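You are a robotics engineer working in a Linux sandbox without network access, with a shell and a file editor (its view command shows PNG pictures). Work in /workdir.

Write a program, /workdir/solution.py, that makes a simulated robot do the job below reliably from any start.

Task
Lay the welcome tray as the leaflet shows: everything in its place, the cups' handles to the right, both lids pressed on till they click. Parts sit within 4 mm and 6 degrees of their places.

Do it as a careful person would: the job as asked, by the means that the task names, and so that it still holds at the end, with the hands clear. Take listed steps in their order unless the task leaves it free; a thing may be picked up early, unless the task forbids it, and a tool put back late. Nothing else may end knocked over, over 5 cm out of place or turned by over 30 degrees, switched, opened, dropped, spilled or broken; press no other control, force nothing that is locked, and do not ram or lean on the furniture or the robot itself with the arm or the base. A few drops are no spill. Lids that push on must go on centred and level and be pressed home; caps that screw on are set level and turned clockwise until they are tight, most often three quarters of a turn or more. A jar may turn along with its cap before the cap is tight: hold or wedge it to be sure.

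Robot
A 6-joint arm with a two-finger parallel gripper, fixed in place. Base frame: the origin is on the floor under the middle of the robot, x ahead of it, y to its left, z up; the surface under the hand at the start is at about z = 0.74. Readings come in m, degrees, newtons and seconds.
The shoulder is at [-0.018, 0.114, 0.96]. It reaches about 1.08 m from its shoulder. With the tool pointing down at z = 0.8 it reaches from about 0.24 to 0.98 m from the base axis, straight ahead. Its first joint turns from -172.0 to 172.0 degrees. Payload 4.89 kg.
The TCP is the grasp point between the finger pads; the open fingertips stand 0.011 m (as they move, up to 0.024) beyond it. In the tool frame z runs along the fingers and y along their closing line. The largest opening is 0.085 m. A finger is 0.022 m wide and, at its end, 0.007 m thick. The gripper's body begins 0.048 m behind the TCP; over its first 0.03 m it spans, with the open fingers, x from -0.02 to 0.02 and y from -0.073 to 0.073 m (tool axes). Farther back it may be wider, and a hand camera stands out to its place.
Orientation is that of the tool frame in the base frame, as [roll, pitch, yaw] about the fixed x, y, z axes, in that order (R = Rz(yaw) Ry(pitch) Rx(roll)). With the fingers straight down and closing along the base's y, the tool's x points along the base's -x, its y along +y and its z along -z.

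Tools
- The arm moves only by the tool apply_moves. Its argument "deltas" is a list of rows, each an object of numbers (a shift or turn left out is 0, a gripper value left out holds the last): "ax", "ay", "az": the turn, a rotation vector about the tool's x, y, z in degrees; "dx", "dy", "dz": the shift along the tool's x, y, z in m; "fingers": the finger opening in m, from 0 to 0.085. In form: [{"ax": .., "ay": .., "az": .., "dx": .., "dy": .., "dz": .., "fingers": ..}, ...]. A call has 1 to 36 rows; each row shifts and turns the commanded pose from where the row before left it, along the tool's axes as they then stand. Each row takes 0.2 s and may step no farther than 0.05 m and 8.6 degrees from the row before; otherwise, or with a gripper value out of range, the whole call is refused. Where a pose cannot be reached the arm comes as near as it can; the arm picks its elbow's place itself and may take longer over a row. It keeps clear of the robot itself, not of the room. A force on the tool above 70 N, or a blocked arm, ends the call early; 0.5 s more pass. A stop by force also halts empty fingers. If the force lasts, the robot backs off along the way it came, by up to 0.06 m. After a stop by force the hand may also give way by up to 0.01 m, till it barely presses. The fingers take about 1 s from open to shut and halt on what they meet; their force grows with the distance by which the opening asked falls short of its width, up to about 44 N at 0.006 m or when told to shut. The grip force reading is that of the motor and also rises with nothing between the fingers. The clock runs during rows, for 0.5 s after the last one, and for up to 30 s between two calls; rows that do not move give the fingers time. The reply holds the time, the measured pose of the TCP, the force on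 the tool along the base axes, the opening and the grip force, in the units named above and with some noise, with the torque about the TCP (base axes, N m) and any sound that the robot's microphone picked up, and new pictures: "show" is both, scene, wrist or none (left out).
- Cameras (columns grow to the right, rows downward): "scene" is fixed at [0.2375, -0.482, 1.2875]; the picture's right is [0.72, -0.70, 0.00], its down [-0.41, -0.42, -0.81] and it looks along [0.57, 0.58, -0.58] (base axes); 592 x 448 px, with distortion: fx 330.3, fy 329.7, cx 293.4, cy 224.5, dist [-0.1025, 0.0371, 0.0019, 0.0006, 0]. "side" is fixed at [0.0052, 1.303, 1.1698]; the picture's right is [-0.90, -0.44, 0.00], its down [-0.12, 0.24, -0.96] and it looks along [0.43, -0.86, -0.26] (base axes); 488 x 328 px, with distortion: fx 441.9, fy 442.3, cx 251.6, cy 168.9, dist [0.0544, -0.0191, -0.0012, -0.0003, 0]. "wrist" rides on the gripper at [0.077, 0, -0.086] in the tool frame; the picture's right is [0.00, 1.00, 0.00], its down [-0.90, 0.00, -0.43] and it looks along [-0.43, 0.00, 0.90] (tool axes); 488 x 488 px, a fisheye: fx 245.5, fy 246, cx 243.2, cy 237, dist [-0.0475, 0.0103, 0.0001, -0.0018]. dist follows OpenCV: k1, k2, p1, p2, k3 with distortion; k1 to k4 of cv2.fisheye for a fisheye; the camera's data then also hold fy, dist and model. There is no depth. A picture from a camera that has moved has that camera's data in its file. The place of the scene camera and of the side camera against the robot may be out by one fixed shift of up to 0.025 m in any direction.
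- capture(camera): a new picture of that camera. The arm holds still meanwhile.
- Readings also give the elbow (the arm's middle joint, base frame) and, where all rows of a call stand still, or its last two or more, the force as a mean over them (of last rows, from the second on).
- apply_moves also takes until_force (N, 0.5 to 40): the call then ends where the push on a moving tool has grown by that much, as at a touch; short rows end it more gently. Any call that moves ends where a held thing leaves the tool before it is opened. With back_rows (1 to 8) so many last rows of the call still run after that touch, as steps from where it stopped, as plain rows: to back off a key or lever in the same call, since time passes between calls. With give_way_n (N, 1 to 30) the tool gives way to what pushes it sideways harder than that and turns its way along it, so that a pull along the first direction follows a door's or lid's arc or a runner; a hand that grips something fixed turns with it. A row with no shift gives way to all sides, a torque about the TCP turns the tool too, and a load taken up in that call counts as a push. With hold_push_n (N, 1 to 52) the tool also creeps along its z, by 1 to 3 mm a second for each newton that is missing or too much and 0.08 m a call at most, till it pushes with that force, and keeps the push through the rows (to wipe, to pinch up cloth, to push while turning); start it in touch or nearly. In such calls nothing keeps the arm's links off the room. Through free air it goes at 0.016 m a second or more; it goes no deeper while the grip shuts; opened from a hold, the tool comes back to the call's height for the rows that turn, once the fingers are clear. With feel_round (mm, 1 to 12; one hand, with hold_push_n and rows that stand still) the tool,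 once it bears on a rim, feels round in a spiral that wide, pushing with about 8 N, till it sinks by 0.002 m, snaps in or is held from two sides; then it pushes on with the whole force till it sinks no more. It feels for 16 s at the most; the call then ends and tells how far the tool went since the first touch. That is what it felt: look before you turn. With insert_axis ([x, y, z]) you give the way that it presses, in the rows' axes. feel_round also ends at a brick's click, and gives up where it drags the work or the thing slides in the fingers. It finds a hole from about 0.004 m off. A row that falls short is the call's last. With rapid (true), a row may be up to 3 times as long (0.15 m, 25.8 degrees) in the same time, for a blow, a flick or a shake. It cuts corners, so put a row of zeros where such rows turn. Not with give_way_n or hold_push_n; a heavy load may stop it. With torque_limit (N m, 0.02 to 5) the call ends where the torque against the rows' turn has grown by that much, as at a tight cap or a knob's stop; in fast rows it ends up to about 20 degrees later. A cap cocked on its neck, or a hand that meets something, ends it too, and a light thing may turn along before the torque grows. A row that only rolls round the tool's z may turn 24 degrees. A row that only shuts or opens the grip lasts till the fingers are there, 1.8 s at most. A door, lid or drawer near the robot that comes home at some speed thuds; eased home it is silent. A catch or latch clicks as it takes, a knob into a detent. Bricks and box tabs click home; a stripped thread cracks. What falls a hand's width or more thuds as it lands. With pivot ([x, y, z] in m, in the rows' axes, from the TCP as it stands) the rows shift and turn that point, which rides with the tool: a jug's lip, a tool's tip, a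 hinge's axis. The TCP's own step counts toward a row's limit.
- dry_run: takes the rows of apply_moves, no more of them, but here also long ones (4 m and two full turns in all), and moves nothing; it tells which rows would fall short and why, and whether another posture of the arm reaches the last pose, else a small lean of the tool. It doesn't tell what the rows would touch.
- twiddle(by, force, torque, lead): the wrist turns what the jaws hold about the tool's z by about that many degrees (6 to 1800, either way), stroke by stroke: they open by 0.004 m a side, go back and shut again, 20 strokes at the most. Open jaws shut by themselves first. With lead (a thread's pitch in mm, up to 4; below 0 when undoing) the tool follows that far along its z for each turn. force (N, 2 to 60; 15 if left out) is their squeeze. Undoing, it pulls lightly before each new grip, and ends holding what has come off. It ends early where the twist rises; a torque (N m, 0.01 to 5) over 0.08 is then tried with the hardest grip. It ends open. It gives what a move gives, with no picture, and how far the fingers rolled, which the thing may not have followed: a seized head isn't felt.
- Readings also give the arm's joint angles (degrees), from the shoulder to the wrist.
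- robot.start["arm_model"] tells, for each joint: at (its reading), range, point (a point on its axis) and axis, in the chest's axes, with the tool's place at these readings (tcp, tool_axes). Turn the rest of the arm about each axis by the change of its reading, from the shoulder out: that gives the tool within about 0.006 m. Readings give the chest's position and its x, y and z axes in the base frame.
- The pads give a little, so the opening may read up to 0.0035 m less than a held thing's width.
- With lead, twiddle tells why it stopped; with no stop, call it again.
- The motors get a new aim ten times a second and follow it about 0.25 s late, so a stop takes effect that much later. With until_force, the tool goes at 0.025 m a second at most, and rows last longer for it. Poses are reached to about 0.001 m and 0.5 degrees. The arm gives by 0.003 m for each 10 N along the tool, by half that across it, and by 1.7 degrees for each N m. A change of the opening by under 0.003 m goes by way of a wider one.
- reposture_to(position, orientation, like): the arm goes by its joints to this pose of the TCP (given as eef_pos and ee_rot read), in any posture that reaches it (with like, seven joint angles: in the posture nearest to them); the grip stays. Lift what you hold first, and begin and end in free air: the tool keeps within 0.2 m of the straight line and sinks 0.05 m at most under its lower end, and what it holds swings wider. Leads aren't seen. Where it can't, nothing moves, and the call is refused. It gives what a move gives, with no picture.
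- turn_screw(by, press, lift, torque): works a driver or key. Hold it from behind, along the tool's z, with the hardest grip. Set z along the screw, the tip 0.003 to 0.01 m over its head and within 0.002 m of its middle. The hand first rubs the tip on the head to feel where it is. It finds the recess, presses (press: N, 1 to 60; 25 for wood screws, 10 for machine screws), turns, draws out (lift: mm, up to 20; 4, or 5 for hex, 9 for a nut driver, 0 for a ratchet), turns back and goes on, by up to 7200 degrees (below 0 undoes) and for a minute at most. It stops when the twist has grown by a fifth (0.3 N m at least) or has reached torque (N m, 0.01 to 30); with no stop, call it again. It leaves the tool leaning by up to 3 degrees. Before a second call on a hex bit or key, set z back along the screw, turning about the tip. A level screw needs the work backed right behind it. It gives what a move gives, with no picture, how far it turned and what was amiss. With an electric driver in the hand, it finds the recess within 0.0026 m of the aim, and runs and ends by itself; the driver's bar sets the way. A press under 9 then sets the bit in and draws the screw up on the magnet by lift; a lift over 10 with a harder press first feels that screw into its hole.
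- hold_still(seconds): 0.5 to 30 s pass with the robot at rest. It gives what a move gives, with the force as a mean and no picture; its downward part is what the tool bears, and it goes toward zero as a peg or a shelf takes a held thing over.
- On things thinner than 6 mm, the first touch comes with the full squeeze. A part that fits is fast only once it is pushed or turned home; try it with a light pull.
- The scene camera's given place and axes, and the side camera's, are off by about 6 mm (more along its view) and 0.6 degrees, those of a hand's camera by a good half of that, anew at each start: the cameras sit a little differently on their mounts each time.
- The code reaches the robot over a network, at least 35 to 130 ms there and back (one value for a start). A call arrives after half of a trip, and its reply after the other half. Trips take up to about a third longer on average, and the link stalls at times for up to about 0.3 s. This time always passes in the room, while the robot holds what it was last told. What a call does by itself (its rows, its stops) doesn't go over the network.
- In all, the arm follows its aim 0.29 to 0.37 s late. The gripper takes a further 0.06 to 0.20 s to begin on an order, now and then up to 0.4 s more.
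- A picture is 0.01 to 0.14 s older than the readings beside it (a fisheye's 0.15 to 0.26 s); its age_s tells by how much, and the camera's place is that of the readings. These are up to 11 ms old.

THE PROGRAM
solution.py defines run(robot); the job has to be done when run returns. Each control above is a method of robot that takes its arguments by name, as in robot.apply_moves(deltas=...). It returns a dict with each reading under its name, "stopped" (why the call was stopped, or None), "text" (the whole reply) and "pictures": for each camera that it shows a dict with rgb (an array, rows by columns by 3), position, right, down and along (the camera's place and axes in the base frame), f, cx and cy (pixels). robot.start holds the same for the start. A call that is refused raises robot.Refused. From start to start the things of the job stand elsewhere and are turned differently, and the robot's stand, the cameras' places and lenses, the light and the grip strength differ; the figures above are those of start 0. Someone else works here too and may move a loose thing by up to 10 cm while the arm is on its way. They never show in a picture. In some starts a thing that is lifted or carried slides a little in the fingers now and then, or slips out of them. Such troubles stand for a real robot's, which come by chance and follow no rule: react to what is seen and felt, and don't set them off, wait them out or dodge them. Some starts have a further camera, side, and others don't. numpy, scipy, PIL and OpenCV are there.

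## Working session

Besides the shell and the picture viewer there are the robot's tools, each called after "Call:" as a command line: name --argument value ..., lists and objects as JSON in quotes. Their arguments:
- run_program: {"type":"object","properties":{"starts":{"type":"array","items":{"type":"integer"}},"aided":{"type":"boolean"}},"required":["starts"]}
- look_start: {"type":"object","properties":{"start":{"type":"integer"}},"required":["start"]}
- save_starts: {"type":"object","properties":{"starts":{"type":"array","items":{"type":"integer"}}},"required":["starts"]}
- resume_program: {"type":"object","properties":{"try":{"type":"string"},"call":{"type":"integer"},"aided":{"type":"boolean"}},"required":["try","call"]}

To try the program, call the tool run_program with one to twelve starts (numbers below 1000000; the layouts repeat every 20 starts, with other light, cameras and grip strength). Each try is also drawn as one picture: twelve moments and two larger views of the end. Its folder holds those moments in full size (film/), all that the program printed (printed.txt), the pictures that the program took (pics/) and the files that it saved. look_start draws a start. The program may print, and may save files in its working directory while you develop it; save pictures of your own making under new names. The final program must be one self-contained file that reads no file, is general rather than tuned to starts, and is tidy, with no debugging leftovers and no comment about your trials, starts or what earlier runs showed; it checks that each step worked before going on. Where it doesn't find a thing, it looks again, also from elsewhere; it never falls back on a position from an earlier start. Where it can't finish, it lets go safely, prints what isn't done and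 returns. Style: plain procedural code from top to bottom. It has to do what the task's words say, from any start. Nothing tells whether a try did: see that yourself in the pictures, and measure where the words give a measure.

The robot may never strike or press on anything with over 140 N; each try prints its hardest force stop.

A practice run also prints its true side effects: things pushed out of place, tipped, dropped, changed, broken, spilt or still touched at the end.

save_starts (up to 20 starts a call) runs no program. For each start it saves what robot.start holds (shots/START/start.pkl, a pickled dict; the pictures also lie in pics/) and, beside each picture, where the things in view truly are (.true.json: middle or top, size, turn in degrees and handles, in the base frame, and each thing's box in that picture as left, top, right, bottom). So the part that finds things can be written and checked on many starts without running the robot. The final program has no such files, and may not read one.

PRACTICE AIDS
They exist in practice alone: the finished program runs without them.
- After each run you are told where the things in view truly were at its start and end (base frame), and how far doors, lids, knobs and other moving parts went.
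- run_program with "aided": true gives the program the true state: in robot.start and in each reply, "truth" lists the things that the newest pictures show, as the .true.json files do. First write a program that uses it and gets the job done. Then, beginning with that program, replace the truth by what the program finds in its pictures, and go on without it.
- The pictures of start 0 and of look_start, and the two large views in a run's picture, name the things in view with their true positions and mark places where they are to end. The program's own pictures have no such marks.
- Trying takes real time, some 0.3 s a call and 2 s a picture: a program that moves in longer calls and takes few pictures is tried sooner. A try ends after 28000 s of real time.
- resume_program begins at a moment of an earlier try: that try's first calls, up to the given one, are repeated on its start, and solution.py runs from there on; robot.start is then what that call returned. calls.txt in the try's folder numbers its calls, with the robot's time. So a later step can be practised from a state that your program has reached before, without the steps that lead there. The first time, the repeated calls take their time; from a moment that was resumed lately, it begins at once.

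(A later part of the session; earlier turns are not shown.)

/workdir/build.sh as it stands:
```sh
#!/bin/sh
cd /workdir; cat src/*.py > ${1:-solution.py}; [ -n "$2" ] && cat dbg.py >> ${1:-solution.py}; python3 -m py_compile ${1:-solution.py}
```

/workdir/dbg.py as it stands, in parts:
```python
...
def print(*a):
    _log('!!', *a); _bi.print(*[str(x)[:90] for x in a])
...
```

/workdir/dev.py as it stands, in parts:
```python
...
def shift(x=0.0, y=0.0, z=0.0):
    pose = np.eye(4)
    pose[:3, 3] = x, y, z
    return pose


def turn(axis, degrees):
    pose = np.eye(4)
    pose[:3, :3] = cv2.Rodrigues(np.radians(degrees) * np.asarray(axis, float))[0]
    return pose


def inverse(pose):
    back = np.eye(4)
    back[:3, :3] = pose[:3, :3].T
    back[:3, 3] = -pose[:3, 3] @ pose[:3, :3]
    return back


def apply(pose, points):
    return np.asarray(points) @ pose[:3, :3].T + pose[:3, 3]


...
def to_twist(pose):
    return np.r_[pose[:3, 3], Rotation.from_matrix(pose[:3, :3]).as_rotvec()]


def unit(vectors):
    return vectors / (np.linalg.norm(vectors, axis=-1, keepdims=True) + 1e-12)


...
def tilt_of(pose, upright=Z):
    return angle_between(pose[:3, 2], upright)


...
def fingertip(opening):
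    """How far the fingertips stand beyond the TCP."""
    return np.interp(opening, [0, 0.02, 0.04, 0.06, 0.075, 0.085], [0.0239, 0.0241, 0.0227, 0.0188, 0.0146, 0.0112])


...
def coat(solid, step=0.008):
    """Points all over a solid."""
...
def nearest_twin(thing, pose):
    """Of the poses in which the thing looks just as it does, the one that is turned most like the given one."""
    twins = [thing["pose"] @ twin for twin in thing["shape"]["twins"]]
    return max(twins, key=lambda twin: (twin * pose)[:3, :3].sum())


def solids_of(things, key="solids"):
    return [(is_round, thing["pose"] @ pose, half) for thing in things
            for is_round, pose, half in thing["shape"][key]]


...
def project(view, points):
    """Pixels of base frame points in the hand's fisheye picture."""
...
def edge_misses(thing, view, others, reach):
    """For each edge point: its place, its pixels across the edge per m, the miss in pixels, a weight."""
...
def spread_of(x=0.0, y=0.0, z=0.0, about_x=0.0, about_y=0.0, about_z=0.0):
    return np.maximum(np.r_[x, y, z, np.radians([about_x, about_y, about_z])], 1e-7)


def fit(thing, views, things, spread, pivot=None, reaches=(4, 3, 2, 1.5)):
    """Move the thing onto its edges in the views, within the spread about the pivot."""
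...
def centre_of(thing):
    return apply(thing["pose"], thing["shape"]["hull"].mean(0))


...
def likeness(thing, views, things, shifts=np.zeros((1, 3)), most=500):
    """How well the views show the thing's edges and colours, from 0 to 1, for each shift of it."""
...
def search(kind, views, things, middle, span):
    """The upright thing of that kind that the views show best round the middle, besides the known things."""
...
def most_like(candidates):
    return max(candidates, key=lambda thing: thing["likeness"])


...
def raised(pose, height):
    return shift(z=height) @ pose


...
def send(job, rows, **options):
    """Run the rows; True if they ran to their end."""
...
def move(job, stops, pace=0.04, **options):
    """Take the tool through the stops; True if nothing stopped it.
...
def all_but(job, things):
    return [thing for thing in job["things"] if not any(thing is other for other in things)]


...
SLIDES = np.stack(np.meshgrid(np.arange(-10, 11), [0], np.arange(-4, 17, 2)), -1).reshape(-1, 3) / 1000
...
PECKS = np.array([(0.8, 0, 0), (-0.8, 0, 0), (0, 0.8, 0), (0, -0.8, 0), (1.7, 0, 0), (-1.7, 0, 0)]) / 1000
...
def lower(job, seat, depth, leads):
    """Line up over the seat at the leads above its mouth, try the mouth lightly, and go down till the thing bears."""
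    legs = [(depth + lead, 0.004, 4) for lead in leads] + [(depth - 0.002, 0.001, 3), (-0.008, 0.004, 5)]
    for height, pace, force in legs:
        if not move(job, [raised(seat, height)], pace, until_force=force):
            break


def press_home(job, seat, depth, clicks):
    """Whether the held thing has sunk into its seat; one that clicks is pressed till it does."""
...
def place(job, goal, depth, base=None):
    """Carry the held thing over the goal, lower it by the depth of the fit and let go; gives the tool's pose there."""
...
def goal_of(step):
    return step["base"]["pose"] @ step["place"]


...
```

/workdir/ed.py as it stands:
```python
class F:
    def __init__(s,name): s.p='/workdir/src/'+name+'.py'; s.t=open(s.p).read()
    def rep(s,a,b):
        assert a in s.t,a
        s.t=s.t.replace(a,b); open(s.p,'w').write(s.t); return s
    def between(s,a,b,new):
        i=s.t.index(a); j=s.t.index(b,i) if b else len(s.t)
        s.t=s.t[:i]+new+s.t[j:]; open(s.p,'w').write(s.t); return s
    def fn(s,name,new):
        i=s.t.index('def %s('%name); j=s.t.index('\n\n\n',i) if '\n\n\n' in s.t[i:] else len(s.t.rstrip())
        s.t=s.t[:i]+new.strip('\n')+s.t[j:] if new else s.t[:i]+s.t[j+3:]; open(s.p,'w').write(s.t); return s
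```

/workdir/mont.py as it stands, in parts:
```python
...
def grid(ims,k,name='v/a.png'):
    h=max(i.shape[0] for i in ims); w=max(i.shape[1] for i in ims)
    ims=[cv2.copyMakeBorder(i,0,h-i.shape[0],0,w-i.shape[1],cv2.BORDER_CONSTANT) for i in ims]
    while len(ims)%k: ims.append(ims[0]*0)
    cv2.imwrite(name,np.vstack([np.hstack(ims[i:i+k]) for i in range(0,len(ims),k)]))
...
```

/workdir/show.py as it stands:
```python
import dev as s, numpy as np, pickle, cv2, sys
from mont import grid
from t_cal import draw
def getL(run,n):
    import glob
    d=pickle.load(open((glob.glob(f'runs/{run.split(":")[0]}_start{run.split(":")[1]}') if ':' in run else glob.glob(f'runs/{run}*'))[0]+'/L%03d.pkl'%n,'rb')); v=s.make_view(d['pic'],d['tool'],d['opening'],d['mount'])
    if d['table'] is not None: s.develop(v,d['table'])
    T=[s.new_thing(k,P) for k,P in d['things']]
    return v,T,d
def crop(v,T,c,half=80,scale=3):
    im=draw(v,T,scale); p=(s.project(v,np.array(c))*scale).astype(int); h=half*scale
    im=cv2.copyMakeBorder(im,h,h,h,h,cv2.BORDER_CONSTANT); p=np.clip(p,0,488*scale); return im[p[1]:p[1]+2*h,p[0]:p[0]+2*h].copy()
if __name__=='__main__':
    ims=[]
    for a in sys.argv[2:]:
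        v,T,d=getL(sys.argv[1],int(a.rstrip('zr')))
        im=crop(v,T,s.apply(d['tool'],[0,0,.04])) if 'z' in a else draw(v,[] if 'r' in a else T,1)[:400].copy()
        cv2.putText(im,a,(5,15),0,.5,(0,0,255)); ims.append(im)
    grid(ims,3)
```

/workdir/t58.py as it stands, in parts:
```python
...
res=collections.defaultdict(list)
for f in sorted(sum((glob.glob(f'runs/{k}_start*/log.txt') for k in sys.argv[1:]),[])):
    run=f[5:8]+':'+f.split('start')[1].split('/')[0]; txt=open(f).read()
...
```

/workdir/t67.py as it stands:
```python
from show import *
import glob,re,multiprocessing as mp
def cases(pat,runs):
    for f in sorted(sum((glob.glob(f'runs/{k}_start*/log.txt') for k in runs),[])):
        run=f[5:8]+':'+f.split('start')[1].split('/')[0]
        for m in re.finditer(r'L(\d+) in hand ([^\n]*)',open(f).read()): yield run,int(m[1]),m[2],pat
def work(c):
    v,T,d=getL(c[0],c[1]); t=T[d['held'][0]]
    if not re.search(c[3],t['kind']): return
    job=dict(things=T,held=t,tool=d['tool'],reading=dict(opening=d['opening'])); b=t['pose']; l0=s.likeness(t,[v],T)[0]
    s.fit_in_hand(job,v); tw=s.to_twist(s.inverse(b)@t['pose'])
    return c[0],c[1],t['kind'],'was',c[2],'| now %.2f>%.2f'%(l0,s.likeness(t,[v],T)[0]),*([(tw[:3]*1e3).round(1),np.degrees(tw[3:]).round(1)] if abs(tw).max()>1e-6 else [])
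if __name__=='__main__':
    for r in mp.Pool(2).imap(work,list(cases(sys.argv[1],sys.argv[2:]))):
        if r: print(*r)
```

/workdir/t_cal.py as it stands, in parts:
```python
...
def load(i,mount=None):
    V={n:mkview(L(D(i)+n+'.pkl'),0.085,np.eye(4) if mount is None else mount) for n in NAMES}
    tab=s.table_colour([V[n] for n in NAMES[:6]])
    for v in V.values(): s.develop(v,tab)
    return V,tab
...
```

```bash
cd /workdir && for s in 48 51 49; do echo "== $s"; awk '/STEP spoon/{f=1} /CHECK/{if(f&&c++>0)f=0} f' runs/023_start$s/log.txt | grep -v "tray 0\|locate  [^s]\|locate  sugar" | sed 's/ F \[/ F[/; s/, /,/g' | cut -c1-150 | head -64; done
```

```text
== 48
STEP spoon #439 t779
  plan cost 3.9 lean 7>7 rolls -53 1 tilt 0>0 at [-0.0,-28.7,25.8] w 0.012 open 0.028 from [446.4,-248.3,750.0] 1s
  L98 locate  spoon 0.85 [-0.3,0.1,0.0] [-0.0,-0.0,0.3] at [446.5,-247.9,750.0]
    #446 t798 [0.418,-0.2442,0.7763] F[1.2,9.3,3.4] op 0.0148 32.4 |  
!! spoon: the fingers missed it
STEP spoon #450 t804
    L103 search spoon 4 [455.2,-248.4] 0.78 tilt 0 [456.0,-248.3,753.5] 9s
  L103 FOUND True spoon tilt 0 [456.0,-248.3,753.5] moved [0.8,0.1,-0.7] 
  plan cost 5.9 lean 8>7 rolls -51 1 tilt 0>0 at [-0.0,-29.1,28.3] w 0.012 open 0.028 from [447.3,-247.6,749.3] 2s
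  L104 locate  spoon 0.85 [0.0,0.2,-0.0] [-0.0,0.0,-0.3] at [447.5,-247.6,749.3]
    #467 t846 [0.4189,-0.2439,0.7771] F[-0.3,4.5,1.4] op 0.0141 32.2 |  
    #469 t849 [0.4187,-0.2454,0.8655] F[0.3,-0.9,-0.7] op 0.012 22.8 |  
  L106 in hand 0.56>0.66 SLID [-0.1,0.8,-0.5] [2.6,0.2,-0.5]
    #475 t861 [0.4285,0.1408,0.7964] F[0.4,0.2,0.1] op 0.012 23.1 | touch 
    mouth False [-0.3,-0.0,2.2]
  home False off seat [-0.3,-0.0,5.2]
  L107 in hand 0.60>0.67 SLID [-0.5,2.2,-1.5] [-0.9,-0.1,0.6]
    #480 t868 [0.4271,0.1415,0.7956] F[-0.5,0.4,0.8] op 0.012 23.0 | touch 
    mouth False [0.3,0.6,0.4]
  home False off seat [0.3,0.6,3.4]
    mouth True [-1.2,0.0,0.4]
    #484 t873 [0.4254,0.1397,0.7895] F[-0.8,0.8,0.8] op 0.012 23.4 | touch 
  home True off seat [-1.4,-1.2,-2.7]
  L108 locate  spoon 0.86 [-0.3,-3.6,0.0] [-0.0,-0.0,0.9] at [454.2,140.7,761.5]
  inspect True [-0.4,-3.0,0.0] [-0.0,0.0,0.7]
STEP spoon #488 t879
  plan cost 0.5 lean 0>0 rolls -57 -27 tilt 0>0 at [0.0,-26.0,24.0] w 0.012 open 0.028 from [432.5,-292.2,750.0] 0s
  L109 locate  spoon 0.86 [-0.2,-0.9,0.0] [0.0,-0.0,-0.0] at [431.6,-292.0,750.0]
    #496 t894 [0.4048,-0.2917,0.7745] F[-0.9,0.0,0.4] op 0.0122 23.4 |  
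  L111 in hand 0.70>0.70 
    mouth True [1.2,-0.1,-0.0]
    #504 t906 [0.4309,-0.0399,0.7866] F[-0.8,0.3,1.5] op 0.0122 23.0 | touch 
  home True off seat [0.3,-0.5,0.6]
  L112 locate  spoon 0.87 [0.8,0.9,0.0] [0.0,0.0,-0.3] at [458.3,-39.8,761.5]
  inspect True [0.6,1.2,-0.0] [0.0,0.0,-0.4]
CHECK #508 t911
  L113 locate  spoon 0.71 [0.2,0.1,0.0] [0.0,0.0,-0.2] at [454.2,140.4,761.5]
  L113 locate  spoon 0.82 [-0.4,-0.4,-0.0] [-0.0,-0.0,0.7] at [457.8,-40.0,761.5]
!! The tray is laid.
END calls 515 looks 113 cpu 65
== 51
STEP spoon #360 t648
  plan cost 1.7 lean 0>0 rolls -57 10 tilt 0>0 at [0.0,-26.0,24.0] w 0.012 open 0.028 from [432.7,-297.9,750.0] 1s
  L77 locate  spoon 0.87 [-0.3,-0.9,-0.0] [-0.0,0.0,-0.1] at [431.8,-297.6,750.0]
    #367 t662 [0.4054,-0.2976,0.7742] F[-0.2,0.3,0.4] op 0.012 27.7 |  
  L79 in hand 0.62>0.68 SLID [0.3,-2.0,2.3] [3.2,0.0,-0.4]
    mouth True [-1.1,0.3,0.1]
    #376 t679 [0.4709,0.129,0.7873] F[-0.2,0.1,-0.2] op 0.012 27.4 | touch 
  home False off seat [-0.9,0.2,2.6]
  L80 in hand 0.66>0.66 
    #381 t686 [0.4716,0.129,0.7876] F[0.5,-1.2,0.1] op 0.012 27.8 | touch 
    mouth False [0.2,0.5,-0.1]
  home False off seat [0.2,0.5,2.9]
    #384 t690 [0.4715,0.1275,0.79] F[0.2,-0.3,0.4] op 0.012 27.6 | touch 
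    mouth False [0.2,-0.2,2.3]
  home False off seat [0.1,-1.0,5.3]
    mouth True [-0.3,-0.2,1.3]
    #388 t694 [0.4713,0.129,0.7875] F[0.5,-0.1,-0.2] op 0.012 27.6 | touch 
  home False off seat [-0.1,0.5,2.8]
    mouth True [-0.6,0.5,-0.5]
    #392 t699 [0.4714,0.1287,0.7865] F[-0.3,0.3,-0.8] op 0.012 27.3 | touch 
  home True off seat [-0.0,0.2,1.8]
  L81 locate  spoon 0.85 [-0.2,3.0,-0.0] [-0.0,-0.0,0.1] at [497.3,124.4,761.5]
  inspect True [-0.0,3.0,0.0] [-0.0,-0.0,0.2]
STEP spoon #396 t705
  plan cost 1.0 lean 0>0 rolls -60 -18 tilt 0>0 at [0.0,-26.0,24.0] w 0.012 open 0.028 from [432.6,-341.9,750.0] 0s
  L82 locate  spoon 0.88 [-0.1,-0.4,0.0] [0.0,0.0,-0.0] at [432.2,-341.8,750.0]
    #403 t718 [0.4053,-0.343,0.7735] F[0.0,0.5,1.4] op 0.0119 28.0 |  
  L84 in hand 0.67>0.67 
    mouth True [1.8,-0.1,0.3]
    #412 t732 [0.4375,-0.0467,0.7855] F[0.0,0.1,0.7] op 0.0119 28.9 | touch 
  home True off seat [1.1,0.2,0.5]
  L85 locate  spoon 0.88 [-0.5,1.4,-0.0] [-0.0,0.0,-0.1] at [464.3,-51.1,761.5]
  inspect True [-0.2,1.5,-0.0] [0.0,-0.0,-0.1]
CHECK #416 t737
  L86 locate  spoon 0.78 [1.0,-0.2,-0.0] [-0.0,0.0,0.1] at [496.8,124.4,761.5]
  L86 locate  spoon 0.78 [0.4,-0.7,-0.0] [-0.0,-0.0,0.6] at [463.5,-51.6,761.5]
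!! The tray is laid.
END calls 422 looks 86 cpu 39
== 49
STEP spoon #391 t713
  plan cost 1.8 lean 0>0 rolls -44 88 tilt 0>0 at [0.0,-26.0,24.0] w 0.012 open 0.028 from [581.8,-298.0,750.0] 1s
  L85 locate  spoon 0.85 [-0.3,-0.0,0.0] [0.0,-0.0,-0.0] at [581.8,-297.7,750.0]
    #398 t727 [0.5546,-0.2975,0.7745] F[-0.4,-0.1,-0.6] op 0.0122 27.0 |  
  L87 in hand 0.63>0.70 SLID [0.2,-1.2,1.9] [3.4,0.0,-0.2]
    #406 t743 [0.7172,0.0906,0.7934] F[-0.3,-1.1,0.9] op 0.0122 26.5 | touch 
    mouth False [-1.6,-0.0,4.9]
  home False off seat [-1.6,-0.0,7.9]
  L88 in hand 0.66>0.66 
    mouth True [0.1,-0.1,0.5]
    #412 t750 [0.7189,0.0906,0.7882] F[0.6,-0.6,-0.7] op 0.0122 26.6 | touch 
  home False off seat [-0.1,-0.1,2.7]
    #415 t754 [0.7181,0.0911,0.7933] F[0.3,0.0,-0.1] op 0.0122 26.5 | touch 
    mouth False [-0.1,0.4,4.8]
  home False off seat [-0.9,0.4,7.8]
    mouth True [-0.3,-1.1,-0.1]
    #419 t758 [0.7197,0.0895,0.7877] F[0.5,0.4,0.1] op 0.0122 26.9 | touch 
  home True off seat [0.7,-1.2,2.2]
  L89 locate  spoon 0.78 [-0.4,2.8,0.0] [0.0,-0.0,0.1] at [718.9,63.1,761.5]
  inspect True [-0.4,2.9,0.0] [-0.0,-0.0,0.2]
STEP spoon #423 t764
  plan cost 0.6 lean 0>0 rolls -47 87 tilt 0>0 at [0.0,-26.0,24.0] w 0.012 open 0.028 from [581.8,-342.0,750.0] 0s
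  L90 locate  spoon 0.87 [0.3,-0.3,0.0] [0.0,-0.0,-0.1] at [581.5,-342.3,750.0]
    #430 t779 [0.556,-0.3426,0.7746] F[0.3,-0.5,0.6] op 0.0121 24.1 |  
  L92 in hand 0.58>0.64 SLID [0.2,-0.6,-0.9] [0.7,0.0,-0.2]
    mouth True [1.6,-1.0,0.1]
    #439 t797 [0.5406,0.0932,0.7881] F[0.0,0.4,0.1] op 0.0121 23.9 | touch 
  home True off seat [1.5,-1.1,0.8]
  L93 locate  spoon 0.81 [-1.3,3.0,0.0] [-0.0,-0.0,0.1] at [540.1,66.7,761.5]
    L97 search spoon 4 [539.9,58.0] 0.79 tilt 0 [540.1,58.7,766.3] 11s
  L97 FOUND True spoon tilt 0 [540.1,58.7,766.3] moved [0.2,0.8,0.5] 
  inspect True [-1.1,2.4,0.5] [0.0,0.0,0.0]
CHECK #452 t816
  L98 locate  spoon 0.77 [0.3,-0.3,0.0] [-0.0,0.0,-0.4] at [718.8,64.1,761.5]
  L98 locate  spoon 0.72 [1.9,-1.1,0.0] [-0.0,-0.0,4.8] at [538.0,68.5,762.0]
  L99 locate  spoon 0.80 [0.6,0.3,0.0] [-0.0,-0.0,-0.0] at [540.1,67.0,762.0]
  inspect True [-0.4,2.8,0.5] [0.0,0.0,0.0]
!! The tray is laid.
END calls 460 looks 99 cpu 63
```

```bash
cd /workdir && export OMP_NUM_THREADS=1 OPENBLAS_NUM_THREADS=1 && cat > t73.py <<'E'
from show import *
ims=[]
run=sys.argv[1]
for n in map(int,sys.argv[2:]):
    v,T,d=getL(run,n); sp=min([t for t in T if t['kind']=='spoon'],key=lambda t:np.linalg.norm(s.centre_of(t)-d['tool'][:3,3]))
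    im=crop(v,[sp],s.centre_of(sp),110,3)[:,130:530].copy(); cv2.putText(im,run+' %d'%n,(5,15),0,.5,(0,0,255)); ims.append(im)
grid(ims,4)
E
python3 t73.py 023:51 77 78 79 80
```

```text
(no output)
```

View /workdir/v/a.png

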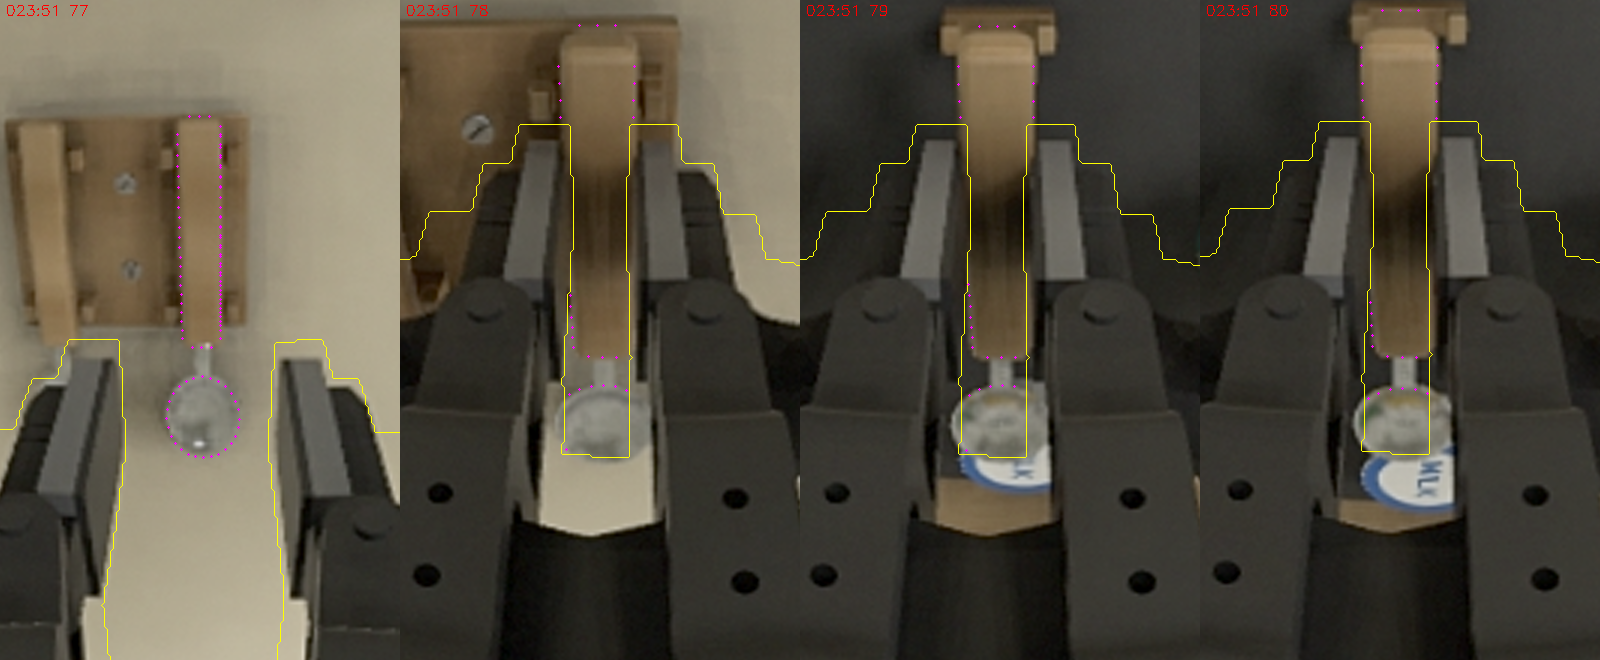

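```bash
cd /workdir && export OMP_NUM_THREADS=1 OPENBLAS_NUM_THREADS=1 && cat > t74.py <<'E'
from show import *
import glob,re,multiprocessing as mp
def cases(runs):
    for f in sorted(sum((glob.glob(f'runs/{k}_start*/log.txt') for k in runs),[])):
        run=f[5:8]+':'+f.split('start')[1].split('/')[0]
        ns=sorted(int(x[-7:-4]) for x in glob.glob(f[:-7]+'L*.pkl')); txt=open(f).read(); yield run,ns,txt
def same(t,a,b):
    pix=np.round(s.project(b,s.apply(t['pose'],t['shape']['hull']))).astype(np.int32)
    mask=np.zeros(b['free'].shape,np.uint8)
    for solid in s.solids_of([t]): cv2.fillConvexPoly(mask,cv2.convexHull(np.round(s.project(b,s.coat(solid,.002))).astype(np.int32)),1)
    m=(mask*b['free'])>0; x,y=a['grain'][m].ravel(),b['grain'][m].ravel()
    return s.unit(x)@s.unit(y)
def work(c):
    run,ns,txt=c; out=[]; ref=None
    for n in ns[11:]:
        d=pickle.load(open('runs/%s_start%s/L%03d.pkl'%(*run.split(':'),n),'rb'))
        if not d['held']: ref=n; continue
        v,T,d=getL(run,n); t=T[d['held'][0]]; m=re.search(r'L%d in hand ([^\n]*)'%n,txt)
        out.append((t['kind'].split()[-1],round(float(same(t,getL(run,ref)[0],v)),2),run,ref,n,m[1] if m else ''))
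    return out
if __name__=='__main__':
    R=sorted(sum(mp.Pool(2).map(work,list(cases(sys.argv[1:]))),[])); pickle.dump(R,open('v/same.pkl','wb'))
    for k in dict.fromkeys(r[0] for r in R):
        A=[r for r in R if r[0]==k]; print(k,len(A),np.percentile([r[1] for r in A],[10,50,90]))
        for i,r in enumerate(A):
            if i<2 or 'SLID' in r[5]: print('    ',*r[1:5],r[5].replace(', ',','))
E
time python3 t74.py 021 022 023
```

```text
canister 59 [0.738 0.78  0.84 ]
     0.32 022:39 43 44 0.62>0.72 SLID [-0.2,0.1,-4.5] [-0.3,-0.2,0.0]
     0.32 022:39 43 45 0.75>0.75 
cup 64 [0.446 0.66  0.71 ]
     0.31 022:41 138 139 0.59>0.65 SLID [-1.2,2.1,0.9] [4.5,2.3,0.3]
     0.32 022:41 114 115 0.57>0.64 SLID [-2.0,3.0,0.6] [5.2,3.2,-0.2]
     0.35 022:43 82 83 0.62>0.72 SLID [-1.2,2.1,1.2] [4.9,2.7,0.1]
     0.44 022:39 98 99 0.50>0.64 SLID [1.9,3.5,-0.3] [4.8,-2.6,-0.2]
     0.53 021:24 78 79 0.71>0.74 SLID [-1.1,0.3,-0.3] [0.4,0.8,1.1]
     0.57 022:41 102 103 0.66>0.69 SLID [-0.4,0.5,-0.2] [0.6,0.5,2.2]
     0.64 022:37 69 70 0.63>0.67 SLID [-0.0,-0.1,0.1] [-0.2,0.3,-2.2]
divider 134 [0.603 0.73  0.957]
     0.44 021:29 116 119 
     0.47 022:38 17 19 
lid 56 [0.79 0.83 0.88]
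     0.76 022:38 58 59 0.78>0.78 
     0.76 022:38 62 63 0.71>0.71 
     0.84 023:63 60 63 0.67>0.73 SLID [0.6,-1.4,0.1] [-3.1,-1.6,-0.1]
milk 110 [0.85 0.89 0.93]
     0.61 022:41 98 99 0.50>0.71 SLID [-0.5,-0.2,-3.3] [-0.3,0.9,0.0]
     0.69 021:25 65 66 0.53>0.53 
pack 88 [0.78  0.85  0.933]
     0.16 021:29 209 213 0.39>0.75 SLID [-15.5,-0.2,10.9] [-0.3,24.3,0.1]
     0.26 022:39 31 32 0.54>0.76 SLID [-0.2,0.8,-5.0] [0.9,0.2,0.0]
     0.3 021:29 209 212 0.54>0.71 SLID [-12.6,0.0,5.5] [0.1,17.8,-0.0]
     0.41 022:39 35 36 0.76>0.91 SLID [-0.9,0.0,-3.1] [-0.0,0.7,-0.1]
     0.43 023:51 34 35 0.76>0.87 SLID [-0.3,-0.1,-2.7] [-0.2,-0.1,-0.2]
     0.53 022:35 55 56 0.77>0.82 SLID [-0.3,0.1,-2.0] [0.1,0.1,0.3]
rack 32 [0.712 0.775 0.899]
     0.66 022:38 13 14 0.78>0.78 
     0.68 021:29 20 22 0.41>0.53 SLID [1.8,-0.0,0.2] [-0.0,-3.5,-0.1]
     0.71 022:35 13 14 0.67>0.81 SLID [-0.0,0.1,-3.4] [-0.0,-0.1,-0.0]
     0.77 021:29 20 21 0.39>0.46 SLID [5.2,-0.0,0.1] [0.0,-0.1,-0.0]
spoon 62 [0.623 0.8   0.84 ]
     0.43 022:38 94 95 0.72>0.72 
     0.44 022:35 121 122 0.73>0.73 
     0.52 023:48 105 107 0.60>0.67 SLID [-0.5,2.2,-1.5] [-0.9,-0.1,0.6]
     0.57 023:48 105 106 0.56>0.66 SLID [-0.1,0.8,-0.5] [2.6,0.2,-0.5]
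     0.62 023:49 91 92 0.58>0.64 SLID [0.2,-0.6,-0.9] [0.7,0.0,-0.2]
     0.65 022:41 157 158 0.63>0.74 SLID [0.0,-0.6,-2.0] [2.7,-0.0,-0.0]
     0.65 023:49 86 87 0.63>0.70 SLID [0.2,-1.2,1.9] [3.4,0.0,-0.2]
     0.7 022:36 98 99 0.56>0.61 SLID [0.4,0.1,-1.5] [-0.3,0.1,-0.7]
     0.74 023:51 78 79 0.62>0.68 SLID [0.3,-2.0,2.3] [3.2,0.0,-0.4]
     0.75 023:63 94 95 0.62>0.69 SLID [-0.1,-2.2,2.7] [3.8,-0.0,0.1]
     0.77 022:34 99 100 0.69>0.74 SLID [0.1,-1.7,0.7] [0.5,0.0,-0.2]
     0.77 023:47 84 85 0.63>0.73 SLID [-0.0,-1.6,2.1] [4.0,0.0,0.0]
     0.79 023:44 88 89 0.63>0.72 SLID [0.1,-1.8,1.6] [6.9,0.0,-0.3]
     0.79 023:56 87 88 0.66>0.71 SLID [0.4,0.6,-0.2] [2.4,0.1,-0.8]
     0.8 022:39 113 114 0.65>0.71 SLID [0.3,0.2,-0.2] [3.0,0.1,-0.7]
     0.81 021:22 82 83 0.62>0.69 SLID [0.2,-2.4,2.2] [3.9,0.0,-0.2]
     0.81 021:24 86 87 0.60>0.67 SLID [-0.3,-1.3,1.8] [3.6,-0.0,0.5]
     0.81 021:25 77 78 0.59>0.64 SLID [-0.3,1.6,-0.5] [2.3,-0.1,0.4]
     0.81 021:28 80 81 0.69>0.75 SLID [0.3,0.7,-0.0] [2.3,0.1,-0.6]
     0.81 022:34 95 96 0.67>0.74 SLID [0.4,0.3,0.0] [2.7,0.1,-0.7]
     0.81 023:50 83 84 0.68>0.72 SLID [0.2,-1.6,1.7] [1.2,0.0,-0.3]
     0.83 022:37 77 78 0.61>0.67 SLID [0.6,1.6,-0.6] [2.1,0.1,-1.1]
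     0.89 023:44 96 97 0.61>0.66 SLID [-0.2,0.6,0.1] [2.6,-0.0,0.3]
real	0m19.707s
user	0m30.665s
sys	0m2.690s
```

```bash
cd /workdir && export OMP_NUM_THREADS=1 OPENBLAS_NUM_THREADS=1 && python3 - <<'E'
import json,glob
for f in sorted(glob.glob('shots/0/pics/*scene*.true.json'))[:1]:
    d=json.load(open(f)); d=d if isinstance(d,list) else d.get('things',d)
    for x in d:
        if 'spoon' in str(x): print(x)
E
cat > t75.py <<'E'
from show import *
import collections
R=[r for r in pickle.load(open('v/same.pkl','rb')) if r[0]=='spoon' and r[4]==r[3]+1]
res=collections.defaultdict(list)
for r in R:
    for tag,n in (('hover',r[3]-1),('grip',r[3])):
        v,T,d=getL(r[2],n); T1=getL(r[2],r[3]); dd=T1[2]; t=min([t for t in T1[1] if t['kind']=='spoon'],key=lambda t:np.linalg.norm(s.centre_of(t)-dd['tool'][:3,3]))
        if s.tilt_of(t['pose'])>2: continue
        eye=s.apply(s.inverse(t['pose']),v['eye']); tag+=' back' if eye[1]<0 else ' front'
        P,S,M,W=s.edge_misses(t,v,[],3); L=s.apply(s.inverse(t['pose']),P); G=S@t['pose'][:3,:3]
        for name,m,ax in (('end',L[:,1]<-.0555,1),('neck',abs(L[:,1]-.0117)<.0008,1),('bowl near',abs(L[:,1]-.024)<.002,1),('bowl far',L[:,1]>.054,1),('left',(L[:,0]<-.005)&(L[:,1]<.011),0),('right',(L[:,0]>.005)&(L[:,1]<.011),0)):
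            m=m&(W>.15)
            if m.any(): res[tag,name].append(np.median(M[m]/G[m,ax])*1e3)
for k,x in sorted(res.items()): print(k,len(x),np.percentile(x,[10,50,90]).round(2))
E
python3 t75.py
```

```text
{'name': 'wood-handled spoon', 'centre': [0.482, -0.248, 0.754], 'size': [0.024, 0.114, 0.009], 'yaw': -90.0, 'tilt': 0, 'foot_top_z': [0.75, 0.759], 'box': [279, 329, 327, 371]}
{'name': 'wood-handled spoon', 'centre': [0.482, -0.292, 0.754], 'size': [0.024, 0.114, 0.009], 'yaw': -90.0, 'tilt': 0, 'foot_top_z': [0.75, 0.759], 'box': [296, 343, 344, 388]}
('grip back', 'bowl far') 16 [-1.09 -0.36  0.63]
('grip back', 'bowl near') 48 [-0.79 -0.2   0.34]
('grip back', 'end') 48 [-1.15 -0.15  0.94]
('grip back', 'left') 48 [-0.61 -0.39 -0.08]
('grip back', 'neck') 48 [0.02 0.41 0.97]
('grip back', 'right') 48 [-0.46 -0.15  0.09]
('grip front', 'bowl far') 4 [-0.52 -0.47 -0.28]
('grip front', 'bowl near') 4 [-0.08  0.6   0.74]
('grip front', 'end') 4 [0.22 0.31 0.54]
('grip front', 'left') 4 [-0.02  0.23  0.32]
('grip front', 'neck') 4 [-0.6  -0.05  0.61]
('grip front', 'right') 4 [0.3  0.53 0.73]
('hover back', 'bowl far') 48 [-0.19  0.12  0.42]
('hover back', 'bowl near') 48 [-0.46 -0.07  0.21]
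('hover back', 'end') 48 [-0.56 -0.13  0.07]
('hover back', 'left') 48 [-0.88 -0.24  0.47]
('hover back', 'neck') 48 [0.18 0.47 0.81]
('hover back', 'right') 48 [-0.83 -0.05  0.57]
('hover front', 'bowl far') 4 [-0.47 -0.2  -0.02]
('hover front', 'bowl near') 4 [0.2  0.25 0.47]
('hover front', 'end') 4 [0.1  0.22 0.28]
('hover front', 'left') 4 [-0.88  0.35  0.79]
('hover front', 'neck') 4 [-0.47 -0.16 -0.04]
('hover front', 'right') 4 [-0.68  0.44  1.13]
```

```bash
cd /workdir && export OMP_NUM_THREADS=1 OPENBLAS_NUM_THREADS=1 && PYTHONPATH=. python3 - <<'E'
from ed import F
g=F('g_handle')
g.fn('fit_in_hand','''
def rated(thing, pose, view, others, cost, pads=None):
    """The thing at the pose, with its likeness less the cost; given the pads, it is first fitted between them."""
    thing = dict(thing, pose=pose, cost=cost)
    if pads is not None:
        fit(thing, [view], others, spread_of(0.001, 0.0003, 0.002, 0.5, 2, 2), pads, (3, 2, 1.5))
    return dict(thing, likeness=likeness(thing, [view], others)[0] - cost)


def fit_in_hand(job, view):
    """Find whether the held thing has sunk, slid or tipped between the pads; a cup may also have turned.

    The end of a spoon's handle is easily mixed up with the rest under it, so it takes more to believe in its tipping.
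    """
    thing, others, tool, tries = job["held"], all_but(job, [job["held"]]), job["tool"], []
    pads, start = tool @ shift(z=fingertip(job["reading"]["opening"]) - 0.006), thing["pose"]
    for tilt in range(-36, 37, 3):
        pose, shifts = pads @ turn(Y, tilt) @ inverse(pads) @ start, SLIDES @ tool[:3, :3].T
        costs = np.abs(SLIDES) @ [6, 0, 3] + 0.004 * abs(tilt) + 0.1 * (thing["kind"] == "spoon")
        scores = likeness(dict(thing, pose=pose), [view], others, shifts) - costs
        tries.append((scores.max(), tilt, shift(*shifts[scores.argmax()]) @ pose, costs[scores.argmax()]))
    best = most_like([rated(thing, start, view, others, -0.03)]
                     + [rated(thing, raised(start, -sunk), view, others, 6 * sunk) for sunk in np.arange(1, 7) / 1000]
                     + [rated(thing, pose, view, others, cost, pads) for _, _, pose, cost in sorted(tries)[-3:]])
    if thing["kind"] == "cup" and start[:3, 0] @ tool[:3, 0] > 0:
        poses = [best["pose"] @ turn(Z, angle) for angle in range(-15, 16, 3)]
        best = most_like([best] + [rated(thing, pose, view, others, max(0, best["cost"]), pads) for pose in poses])
    thing["pose"], job["in hand"] = best["pose"], inverse(tool) @ best["pose"]
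''')
F('h_run').fn('in_place','''
def in_place(step):
    """Whether the step's part is well within the tolerance of its place."""
    off = to_twist(inverse(goal_of(step)) @ nearest_twin(step["thing"], goal_of(step)))
    turned = off[3:] if step["thing"]["shape"]["period"] else off[3:5]
    distance, angle = TOLERANCES.get(step["kind"], (0.0032, 3.5))
    return np.linalg.norm(off[:3]) < distance and np.degrees(np.linalg.norm(turned)) < angle
''').rep('''MOST_TRIES = 14''','''TOLERANCES = dict(lid=(0.008, 9), spoon=(0.0024, 3.5))  # The click vouches for a lid; nothing stops a spoon lengthways.
MOST_TRIES = 14''')
E
grep -n "def fitted" src/*.py; ./build.sh dev.py; timeout 550 python3 t67.py . 021 022 023 | grep "\[" | sed 's/, /,/g'
```

```text
021:20 68 milk was 0.72>0.72  | now 0.72>0.79 [ 0. -0. -2.] [0. 0. 0.]
021:22 65 milk was 0.69>0.69  | now 0.69>0.76 [-0. -0. -2.] [0. 0. 0.]
021:22 66 milk was 0.71>0.71  | now 0.71>0.77 [ 0. -0. -2.] [0. 0. 0.]
021:22 83 spoon was 0.62>0.69 SLID [0.2,-2.4,2.2] [3.9,0.0,-0.2] | now 0.62>0.62
021:24 67 milk was 0.67>0.67  | now 0.67>0.72 [ 0.  0. -2.] [0. 0. 0.]
021:24 79 cup was 0.71>0.74 SLID [-1.1,0.3,-0.3] [0.4,0.8,1.1] | now 0.77>0.83 [-0.8  0.2 -0.2] [0.4 0.6 2.7]
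021:24 87 spoon was 0.60>0.67 SLID [-0.3,-1.3,1.8] [3.6,-0.0,0.5] | now 0.60>0.60
021:25 78 spoon was 0.59>0.64 SLID [-0.3,1.6,-0.5] [2.3,-0.1,0.4] | now 0.59>0.59
021:26 59 milk was 0.78>0.78  | now 0.78>0.83 [ 0. -0. -2.] [0. 0. 0.]
021:26 63 milk was 0.76>0.76  | now 0.76>0.81 [-0.  0. -2.] [0. 0. 0.]
021:26 71 cup was 0.66>0.66  | now 0.73>0.78 [-0.4 -0.2 -0. ] [-0.1  0.4  4. ]
021:28 81 spoon was 0.69>0.75 SLID [0.3,0.7,-0.0] [2.3,0.1,-0.6] | now 0.69>0.69
021:29 21 rack was 0.39>0.46 SLID [5.2,-0.0,0.1] [0.0,-0.1,-0.0] | now 0.39>0.46 [ 5.2 -0.   0.1] [ 0.  -0.1 -0. ]
021:29 22 rack was 0.41>0.53 SLID [1.8,-0.0,0.2] [-0.0,-3.5,-0.1] | now 0.41>0.53 [ 1.8 -0.   0.2] [-0.  -3.5 -0.1]
021:29 212 red pack was 0.54>0.71 SLID [-12.6,0.0,5.5] [0.1,17.8,-0.0] | now 0.54>0.71 [-12.6   0.    5.5] [ 0.1 17.8 -0. ]
021:29 213 red pack was 0.39>0.75 SLID [-15.5,-0.2,10.9] [-0.3,24.3,0.1] | now 0.39>0.75 [-15.5  -0.2  10.9] [-0.3 24.3  0.1]
022:34 73 milk was 0.74>0.74  | now 0.74>0.80 [ 0. -0. -2.] [0. 0. 0.]
022:34 96 spoon was 0.67>0.74 SLID [0.4,0.3,0.0] [2.7,0.1,-0.7] | now 0.67>0.67
022:34 100 spoon was 0.69>0.74 SLID [0.1,-1.7,0.7] [0.5,0.0,-0.2] | now 0.69>0.69
022:35 14 rack was 0.67>0.81 SLID [-0.0,0.1,-3.4] [-0.0,-0.1,-0.0] | now 0.67>0.81 [-0.   0.1 -3.4] [-0.  -0.1 -0. ]
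022:35 56 yellow pack was 0.77>0.82 SLID [-0.3,0.1,-2.0] [0.1,0.1,0.3] | now 0.77>0.82 [-0.3  0.1 -2. ] [0.1 0.1 0.3]
022:36 99 spoon was 0.56>0.61 SLID [0.4,0.1,-1.5] [-0.3,0.1,-0.7] | now 0.56>0.62 [-0.  0. -2.] [0. 0. 0.]
022:37 58 milk was 0.70>0.70  | now 0.70>0.76 [-0.  0. -2.] [0. 0. 0.]
022:37 70 cup was 0.63>0.67 SLID [-0.0,-0.1,0.1] [-0.2,0.3,-2.2] | now 0.75>0.80 [-0.  -0.1  0.1] [-0.2  0.3 -2.3]
022:37 78 spoon was 0.61>0.67 SLID [0.6,1.6,-0.6] [2.1,0.1,-1.1] | now 0.61>0.61
022:39 32 green pack was 0.54>0.76 SLID [-0.2,0.8,-5.0] [0.9,0.2,0.0] | now 0.54>0.76 [-0.2  0.8 -5. ] [0.9 0.2 0. ]
022:39 36 yellow pack was 0.76>0.91 SLID [-0.9,0.0,-3.1] [-0.0,0.7,-0.1] | now 0.76>0.91 [-0.9  0.  -3.1] [-0.   0.7 -0.1]
022:39 44 sugar canister was 0.62>0.72 SLID [-0.2,0.1,-4.5] [-0.3,-0.2,0.0] | now 0.62>0.72 [-0.2  0.1 -4.5] [-0.3 -0.2  0. ]
022:39 83 cup was 0.59>0.59  | now 0.70>0.81 [-0.3  0.2 -0.2] [0.6 0.5 5.8]
022:39 99 cup was 0.50>0.64 SLID [1.9,3.5,-0.3] [4.8,-2.6,-0.2] | now 0.50>0.64 [ 1.9  3.5 -0.3] [ 4.8 -2.6 -0.2]
022:39 114 spoon was 0.65>0.71 SLID [0.3,0.2,-0.2] [3.0,0.1,-0.7] | now 0.65>0.65
022:41 42 divider was 0.72>0.72  | now 0.72>0.76 [-0. -0.  1.] [0. 0. 0.]
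022:41 99 milk was 0.50>0.71 SLID [-0.5,-0.2,-3.3] [-0.3,0.9,0.0] | now 0.50>0.71 [-0.5 -0.2 -3.3] [-0.3  0.9  0. ]
022:41 103 cup was 0.66>0.69 SLID [-0.4,0.5,-0.2] [0.6,0.5,2.2] | now 0.74>0.79 [-0.6  0.6 -0.3] [0.7 0.5 2.1]
022:41 107 cup was 0.69>0.69  | now 0.75>0.79 [-0.2  0.6 -0.2] [ 0.3  0.  -4.6]
022:41 115 cup was 0.57>0.64 SLID [-2.0,3.0,0.6] [5.2,3.2,-0.2] | now 0.57>0.64 [-2.   3.   0.6] [ 5.2  3.2 -0.2]
022:41 139 cup was 0.59>0.65 SLID [-1.2,2.1,0.9] [4.5,2.3,0.3] | now 0.59>0.67 [-2.9  5.3  0.2] [7.4 3.9 0.4]
022:41 158 spoon was 0.63>0.74 SLID [0.0,-0.6,-2.0] [2.7,-0.0,-0.0] | now 0.63>0.72 [-0. -0. -2.] [0. 0. 0.]
022:43 67 milk was 0.67>0.67  | now 0.67>0.71 [-0. -0. -2.] [0. 0. 0.]
022:43 83 cup was 0.62>0.72 SLID [-1.2,2.1,1.2] [4.9,2.7,0.1] | now 0.62>0.78 [-4.2  7.9 -0.2] [10.1  5.3  0.5]
023:44 69 milk was 0.74>0.74  | now 0.74>0.81 [-0. -0. -2.] [0. 0. 0.]
023:44 73 milk was 0.68>0.68  | now 0.68>0.75 [ 0. -0. -2.] [0. 0. 0.]
023:44 89 spoon was 0.63>0.72 SLID [0.1,-1.8,1.6] [6.9,0.0,-0.3] | now 0.63>0.63
023:44 97 spoon was 0.61>0.66 SLID [-0.2,0.6,0.1] [2.6,-0.0,0.3] | now 0.61>0.61
023:46 55 milk was 0.73>0.73  | now 0.73>0.78 [-0. -0. -2.] [0. 0. 0.]
023:46 59 milk was 0.75>0.75  | now 0.75>0.81 [ 0. -0. -2.] [0. 0. 0.]
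023:46 63 milk was 0.68>0.68  | now 0.68>0.73 [-0. -0. -2.] [0. 0. 0.]
023:47 85 spoon was 0.63>0.73 SLID [-0.0,-1.6,2.1] [4.0,0.0,0.0] | now 0.63>0.63
023:48 80 milk was 0.71>0.71  | now 0.71>0.78 [ 0. -0. -2.] [0. 0. 0.]
023:48 106 spoon was 0.56>0.66 SLID [-0.1,0.8,-0.5] [2.6,0.2,-0.5] | now 0.56>0.56
023:48 107 spoon was 0.60>0.67 SLID [-0.5,2.2,-1.5] [-0.9,-0.1,0.6] | now 0.60>0.60
023:49 63 milk was 0.76>0.76  | now 0.76>0.81 [-0. -0. -2.] [0. 0. 0.]
023:49 67 milk was 0.74>0.74  | now 0.74>0.80 [ 0. -0. -2.] [0. 0. 0.]
023:49 87 spoon was 0.63>0.70 SLID [0.2,-1.2,1.9] [3.4,0.0,-0.2] | now 0.63>0.63
023:49 92 spoon was 0.58>0.64 SLID [0.2,-0.6,-0.9] [0.7,0.0,-0.2] | now 0.58>0.65 [ 0.  0. -2.] [0. 0. 0.]
023:50 59 milk was 0.76>0.76  | now 0.76>0.81 [ 0.  0. -2.] [0. 0. 0.]
023:50 84 spoon was 0.68>0.72 SLID [0.2,-1.6,1.7] [1.2,0.0,-0.3] | now 0.68>0.68
023:51 35 yellow pack was 0.76>0.87 SLID [-0.3,-0.1,-2.7] [-0.2,-0.1,-0.2] | now 0.76>0.87 [-0.3 -0.1 -2.7] [-0.2 -0.1 -0.2]
023:51 79 spoon was 0.62>0.68 SLID [0.3,-2.0,2.3] [3.2,0.0,-0.4] | now 0.62>0.62
023:56 68 milk was 0.73>0.73  | now 0.73>0.80 [ 0. -0. -2.] [0. 0. 0.]
023:56 72 milk was 0.72>0.72  | now 0.72>0.80 [-0. -0. -2.] [0. 0. 0.]
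023:56 88 spoon was 0.66>0.71 SLID [0.4,0.6,-0.2] [2.4,0.1,-0.8] | now 0.66>0.66
023:63 63 lid was 0.67>0.73 SLID [0.6,-1.4,0.1] [-3.1,-1.6,-0.1] | now 0.67>0.73 [ 0.6 -1.4  0.1] [-3.1 -1.6 -0.1]
023:63 95 spoon was 0.62>0.69 SLID [-0.1,-2.2,2.7] [3.8,-0.0,0.1] | now 0.62>0.62
```

```bash
cd /workdir && cat > t76.py <<'E'
import re,glob,sys,collections
C=collections.Counter(); 
for f in sorted(sum((glob.glob(f'runs/{k}_start*/log.txt') for k in sys.argv[2:]),[])):
    row=[]
    for st in open(f).read().split('STEP ')[1:]:
        if st.startswith(sys.argv[1]) and 'ASIDE' not in st:
            h=re.findall(r'  home (\w)',st)
            if h: row.append(''.join(h)+('!' if 'did not go in' in st else ''))
    print(f[5:-8],row,end='; ')
E
python3 t76.py divider 021 022 023
```

```text
021_start20 ['T', 'T']; 021_start22 ['FT', 'T']; 021_start24 ['FT', 'FT']; 021_start25 ['T', 'T']; 021_start26 ['T', 'FT']; 021_start27 ['T', 'T']; 021_start28 ['T', 'T']; 021_start29 ['FFFFFFFFT!', 'FFFFFFFFT!', 'FFFFFFFFT!', 'FFFFFFFF!', 'FFFFFFFFT!', 'FFFFFFFFT!', 'FFFFFFFFT!', 'FFFFFFFFT!', 'FFFFFFFFT!', 'FFFFFFFFT!', 'FFFFFFFFT!', 'FFFFFFFFT!', 'FFFFFFFFT!', 'FFFFFFFFT!', 'FFFFFFFFT!', 'FFFFFFFFT!', 'FFFFFFFFT!', 'FFFFFFFFT!']; 022_start32 ['T', 'T']; 022_start33 ['T', 'T']; 022_start34 ['FT', 'T']; 022_start35 ['FT', 'FFFFFFFFT!', 'FT']; 022_start36 ['FFFT', 'T']; 022_start37 ['T', 'T']; 022_start38 ['FFFT', 'T']; 022_start39 ['T', 'FT']; 022_start41 ['T', 'FFT']; 022_start43 ['T', 'FFT']; 023_start44 ['T', 'FT']; 023_start45 ['T', 'FFFT']; 023_start46 ['FFFFFT', 'T']; 023_start47 ['FT', 'T']; 023_start48 ['T', 'FT']; 023_start49 ['T', 'FFT']; 023_start50 ['T', 'FT']; 023_start51 ['FFFFT', 'T']; 023_start56 ['FFT', 'FFT']; 023_start63 ['T', 'FT']; 
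```

```bash
cd /workdir && export OMP_NUM_THREADS=1 OPENBLAS_NUM_THREADS=1 && PYTHONPATH=. python3 - <<'E'
from ed import F
g=F('g_handle')
g.fn('fit_in_hand','''
def fit_in_hand(job, view):
    """Find whether and how the held thing has slid between the pads; a cup may also have turned between them.

    The end of a spoon is easily mixed up with the rest under it, so all but its plain sinking must show clearly.
    """
    thing, others, tool, tries = job["held"], all_but(job, [job["held"]]), job["tool"], []
    pads, start = tool @ shift(z=fingertip(job["reading"]["opening"]) - 0.006), thing["pose"]
    doubt, sinkings = (0.1, np.arange(1, 7) / 1000) if thing["kind"] == "spoon" else (0, [])
    for tilt in range(-36, 37, 3):
        pose, shifts = pads @ turn(Y, tilt) @ inverse(pads) @ start, SLIDES @ tool[:3, :3].T
        costs = np.abs(SLIDES) @ [6, 0, 3] + 0.004 * abs(tilt) + doubt
        scores = likeness(dict(thing, pose=pose), [view], others, shifts) - costs
        tries.append((scores.max(), tilt, shift(*shifts[scores.argmax()]) @ pose, costs[scores.argmax()]))
    best = most_like([rated(thing, start, view, others, -0.03)]
                     + [rated(thing, raised(start, -sunk), view, others, 6 * sunk) for sunk in sinkings]
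                     + [rated(thing, pose, view, others, cost, pads) for _, _, pose, cost in sorted(tries)[-3:]])
    if thing["kind"] == "cup" and start[:3, 0] @ tool[:3, 0] > 0:
        poses = [best["pose"] @ turn(Z, angle) for angle in range(-15, 16, 3)]
        best = most_like([best] + [rated(thing, pose, view, others, max(0, best["cost"]), pads) for pose in poses])
    thing["pose"], job["in hand"] = best["pose"], inverse(tool) @ best["pose"]
''')
g.rep('''    for attempt in range(4 if base and not edge_on else 2):
''','''    for effort in (0, 0) if not base else (0, 1, 1) if edge_on else (0, 1, 2, 3):
''').rep('''thing["kind"] == "lid", attempt if base else 0)''','''thing["kind"] == "lid", effort)''')
g.fn('insert','''
def insert(job, seat, depth, clicks, effort):
    """Lower the held thing into its seat; from effort 1 on also a little to its sides, and from 2 on by feel."""
    job["heard"] = False
    lower(job, seat, depth, (0.015, 0.004))
    home = press_home(job, seat, depth, clicks)
    for peck in PECKS if effort > 0 else []:
        if not home:
            move(job, [raised(job["tool"], 0.003)], 0.003)
            lower(job, shift(*job["held"]["pose"][:3, :3] @ peck) @ seat, depth, [0.003])
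            home = press_home(job, seat, depth, clicks)
    if effort > 1 and not home:
        down = (-job["tool"][2, :3]).tolist()
        send(job, [{"dz": 0.0}] * 30, hold_push_n=8, feel_round=2 * effort - 1, insert_axis=down)
        home = press_home(job, seat, depth, clicks)
    return home
''')
E
./build.sh dev.py; timeout 550 python3 t67.py "spoon|milk" 023 | grep "| now.*\[" ; ./build.sh solution.py dbg
```

```text
023:49 92 spoon was 0.58>0.64 SLID [0.2, -0.6, -0.9] [0.7, 0.0, -0.2] | now 0.58>0.65 [ 0.  0. -2.] [0. 0. 0.]
```

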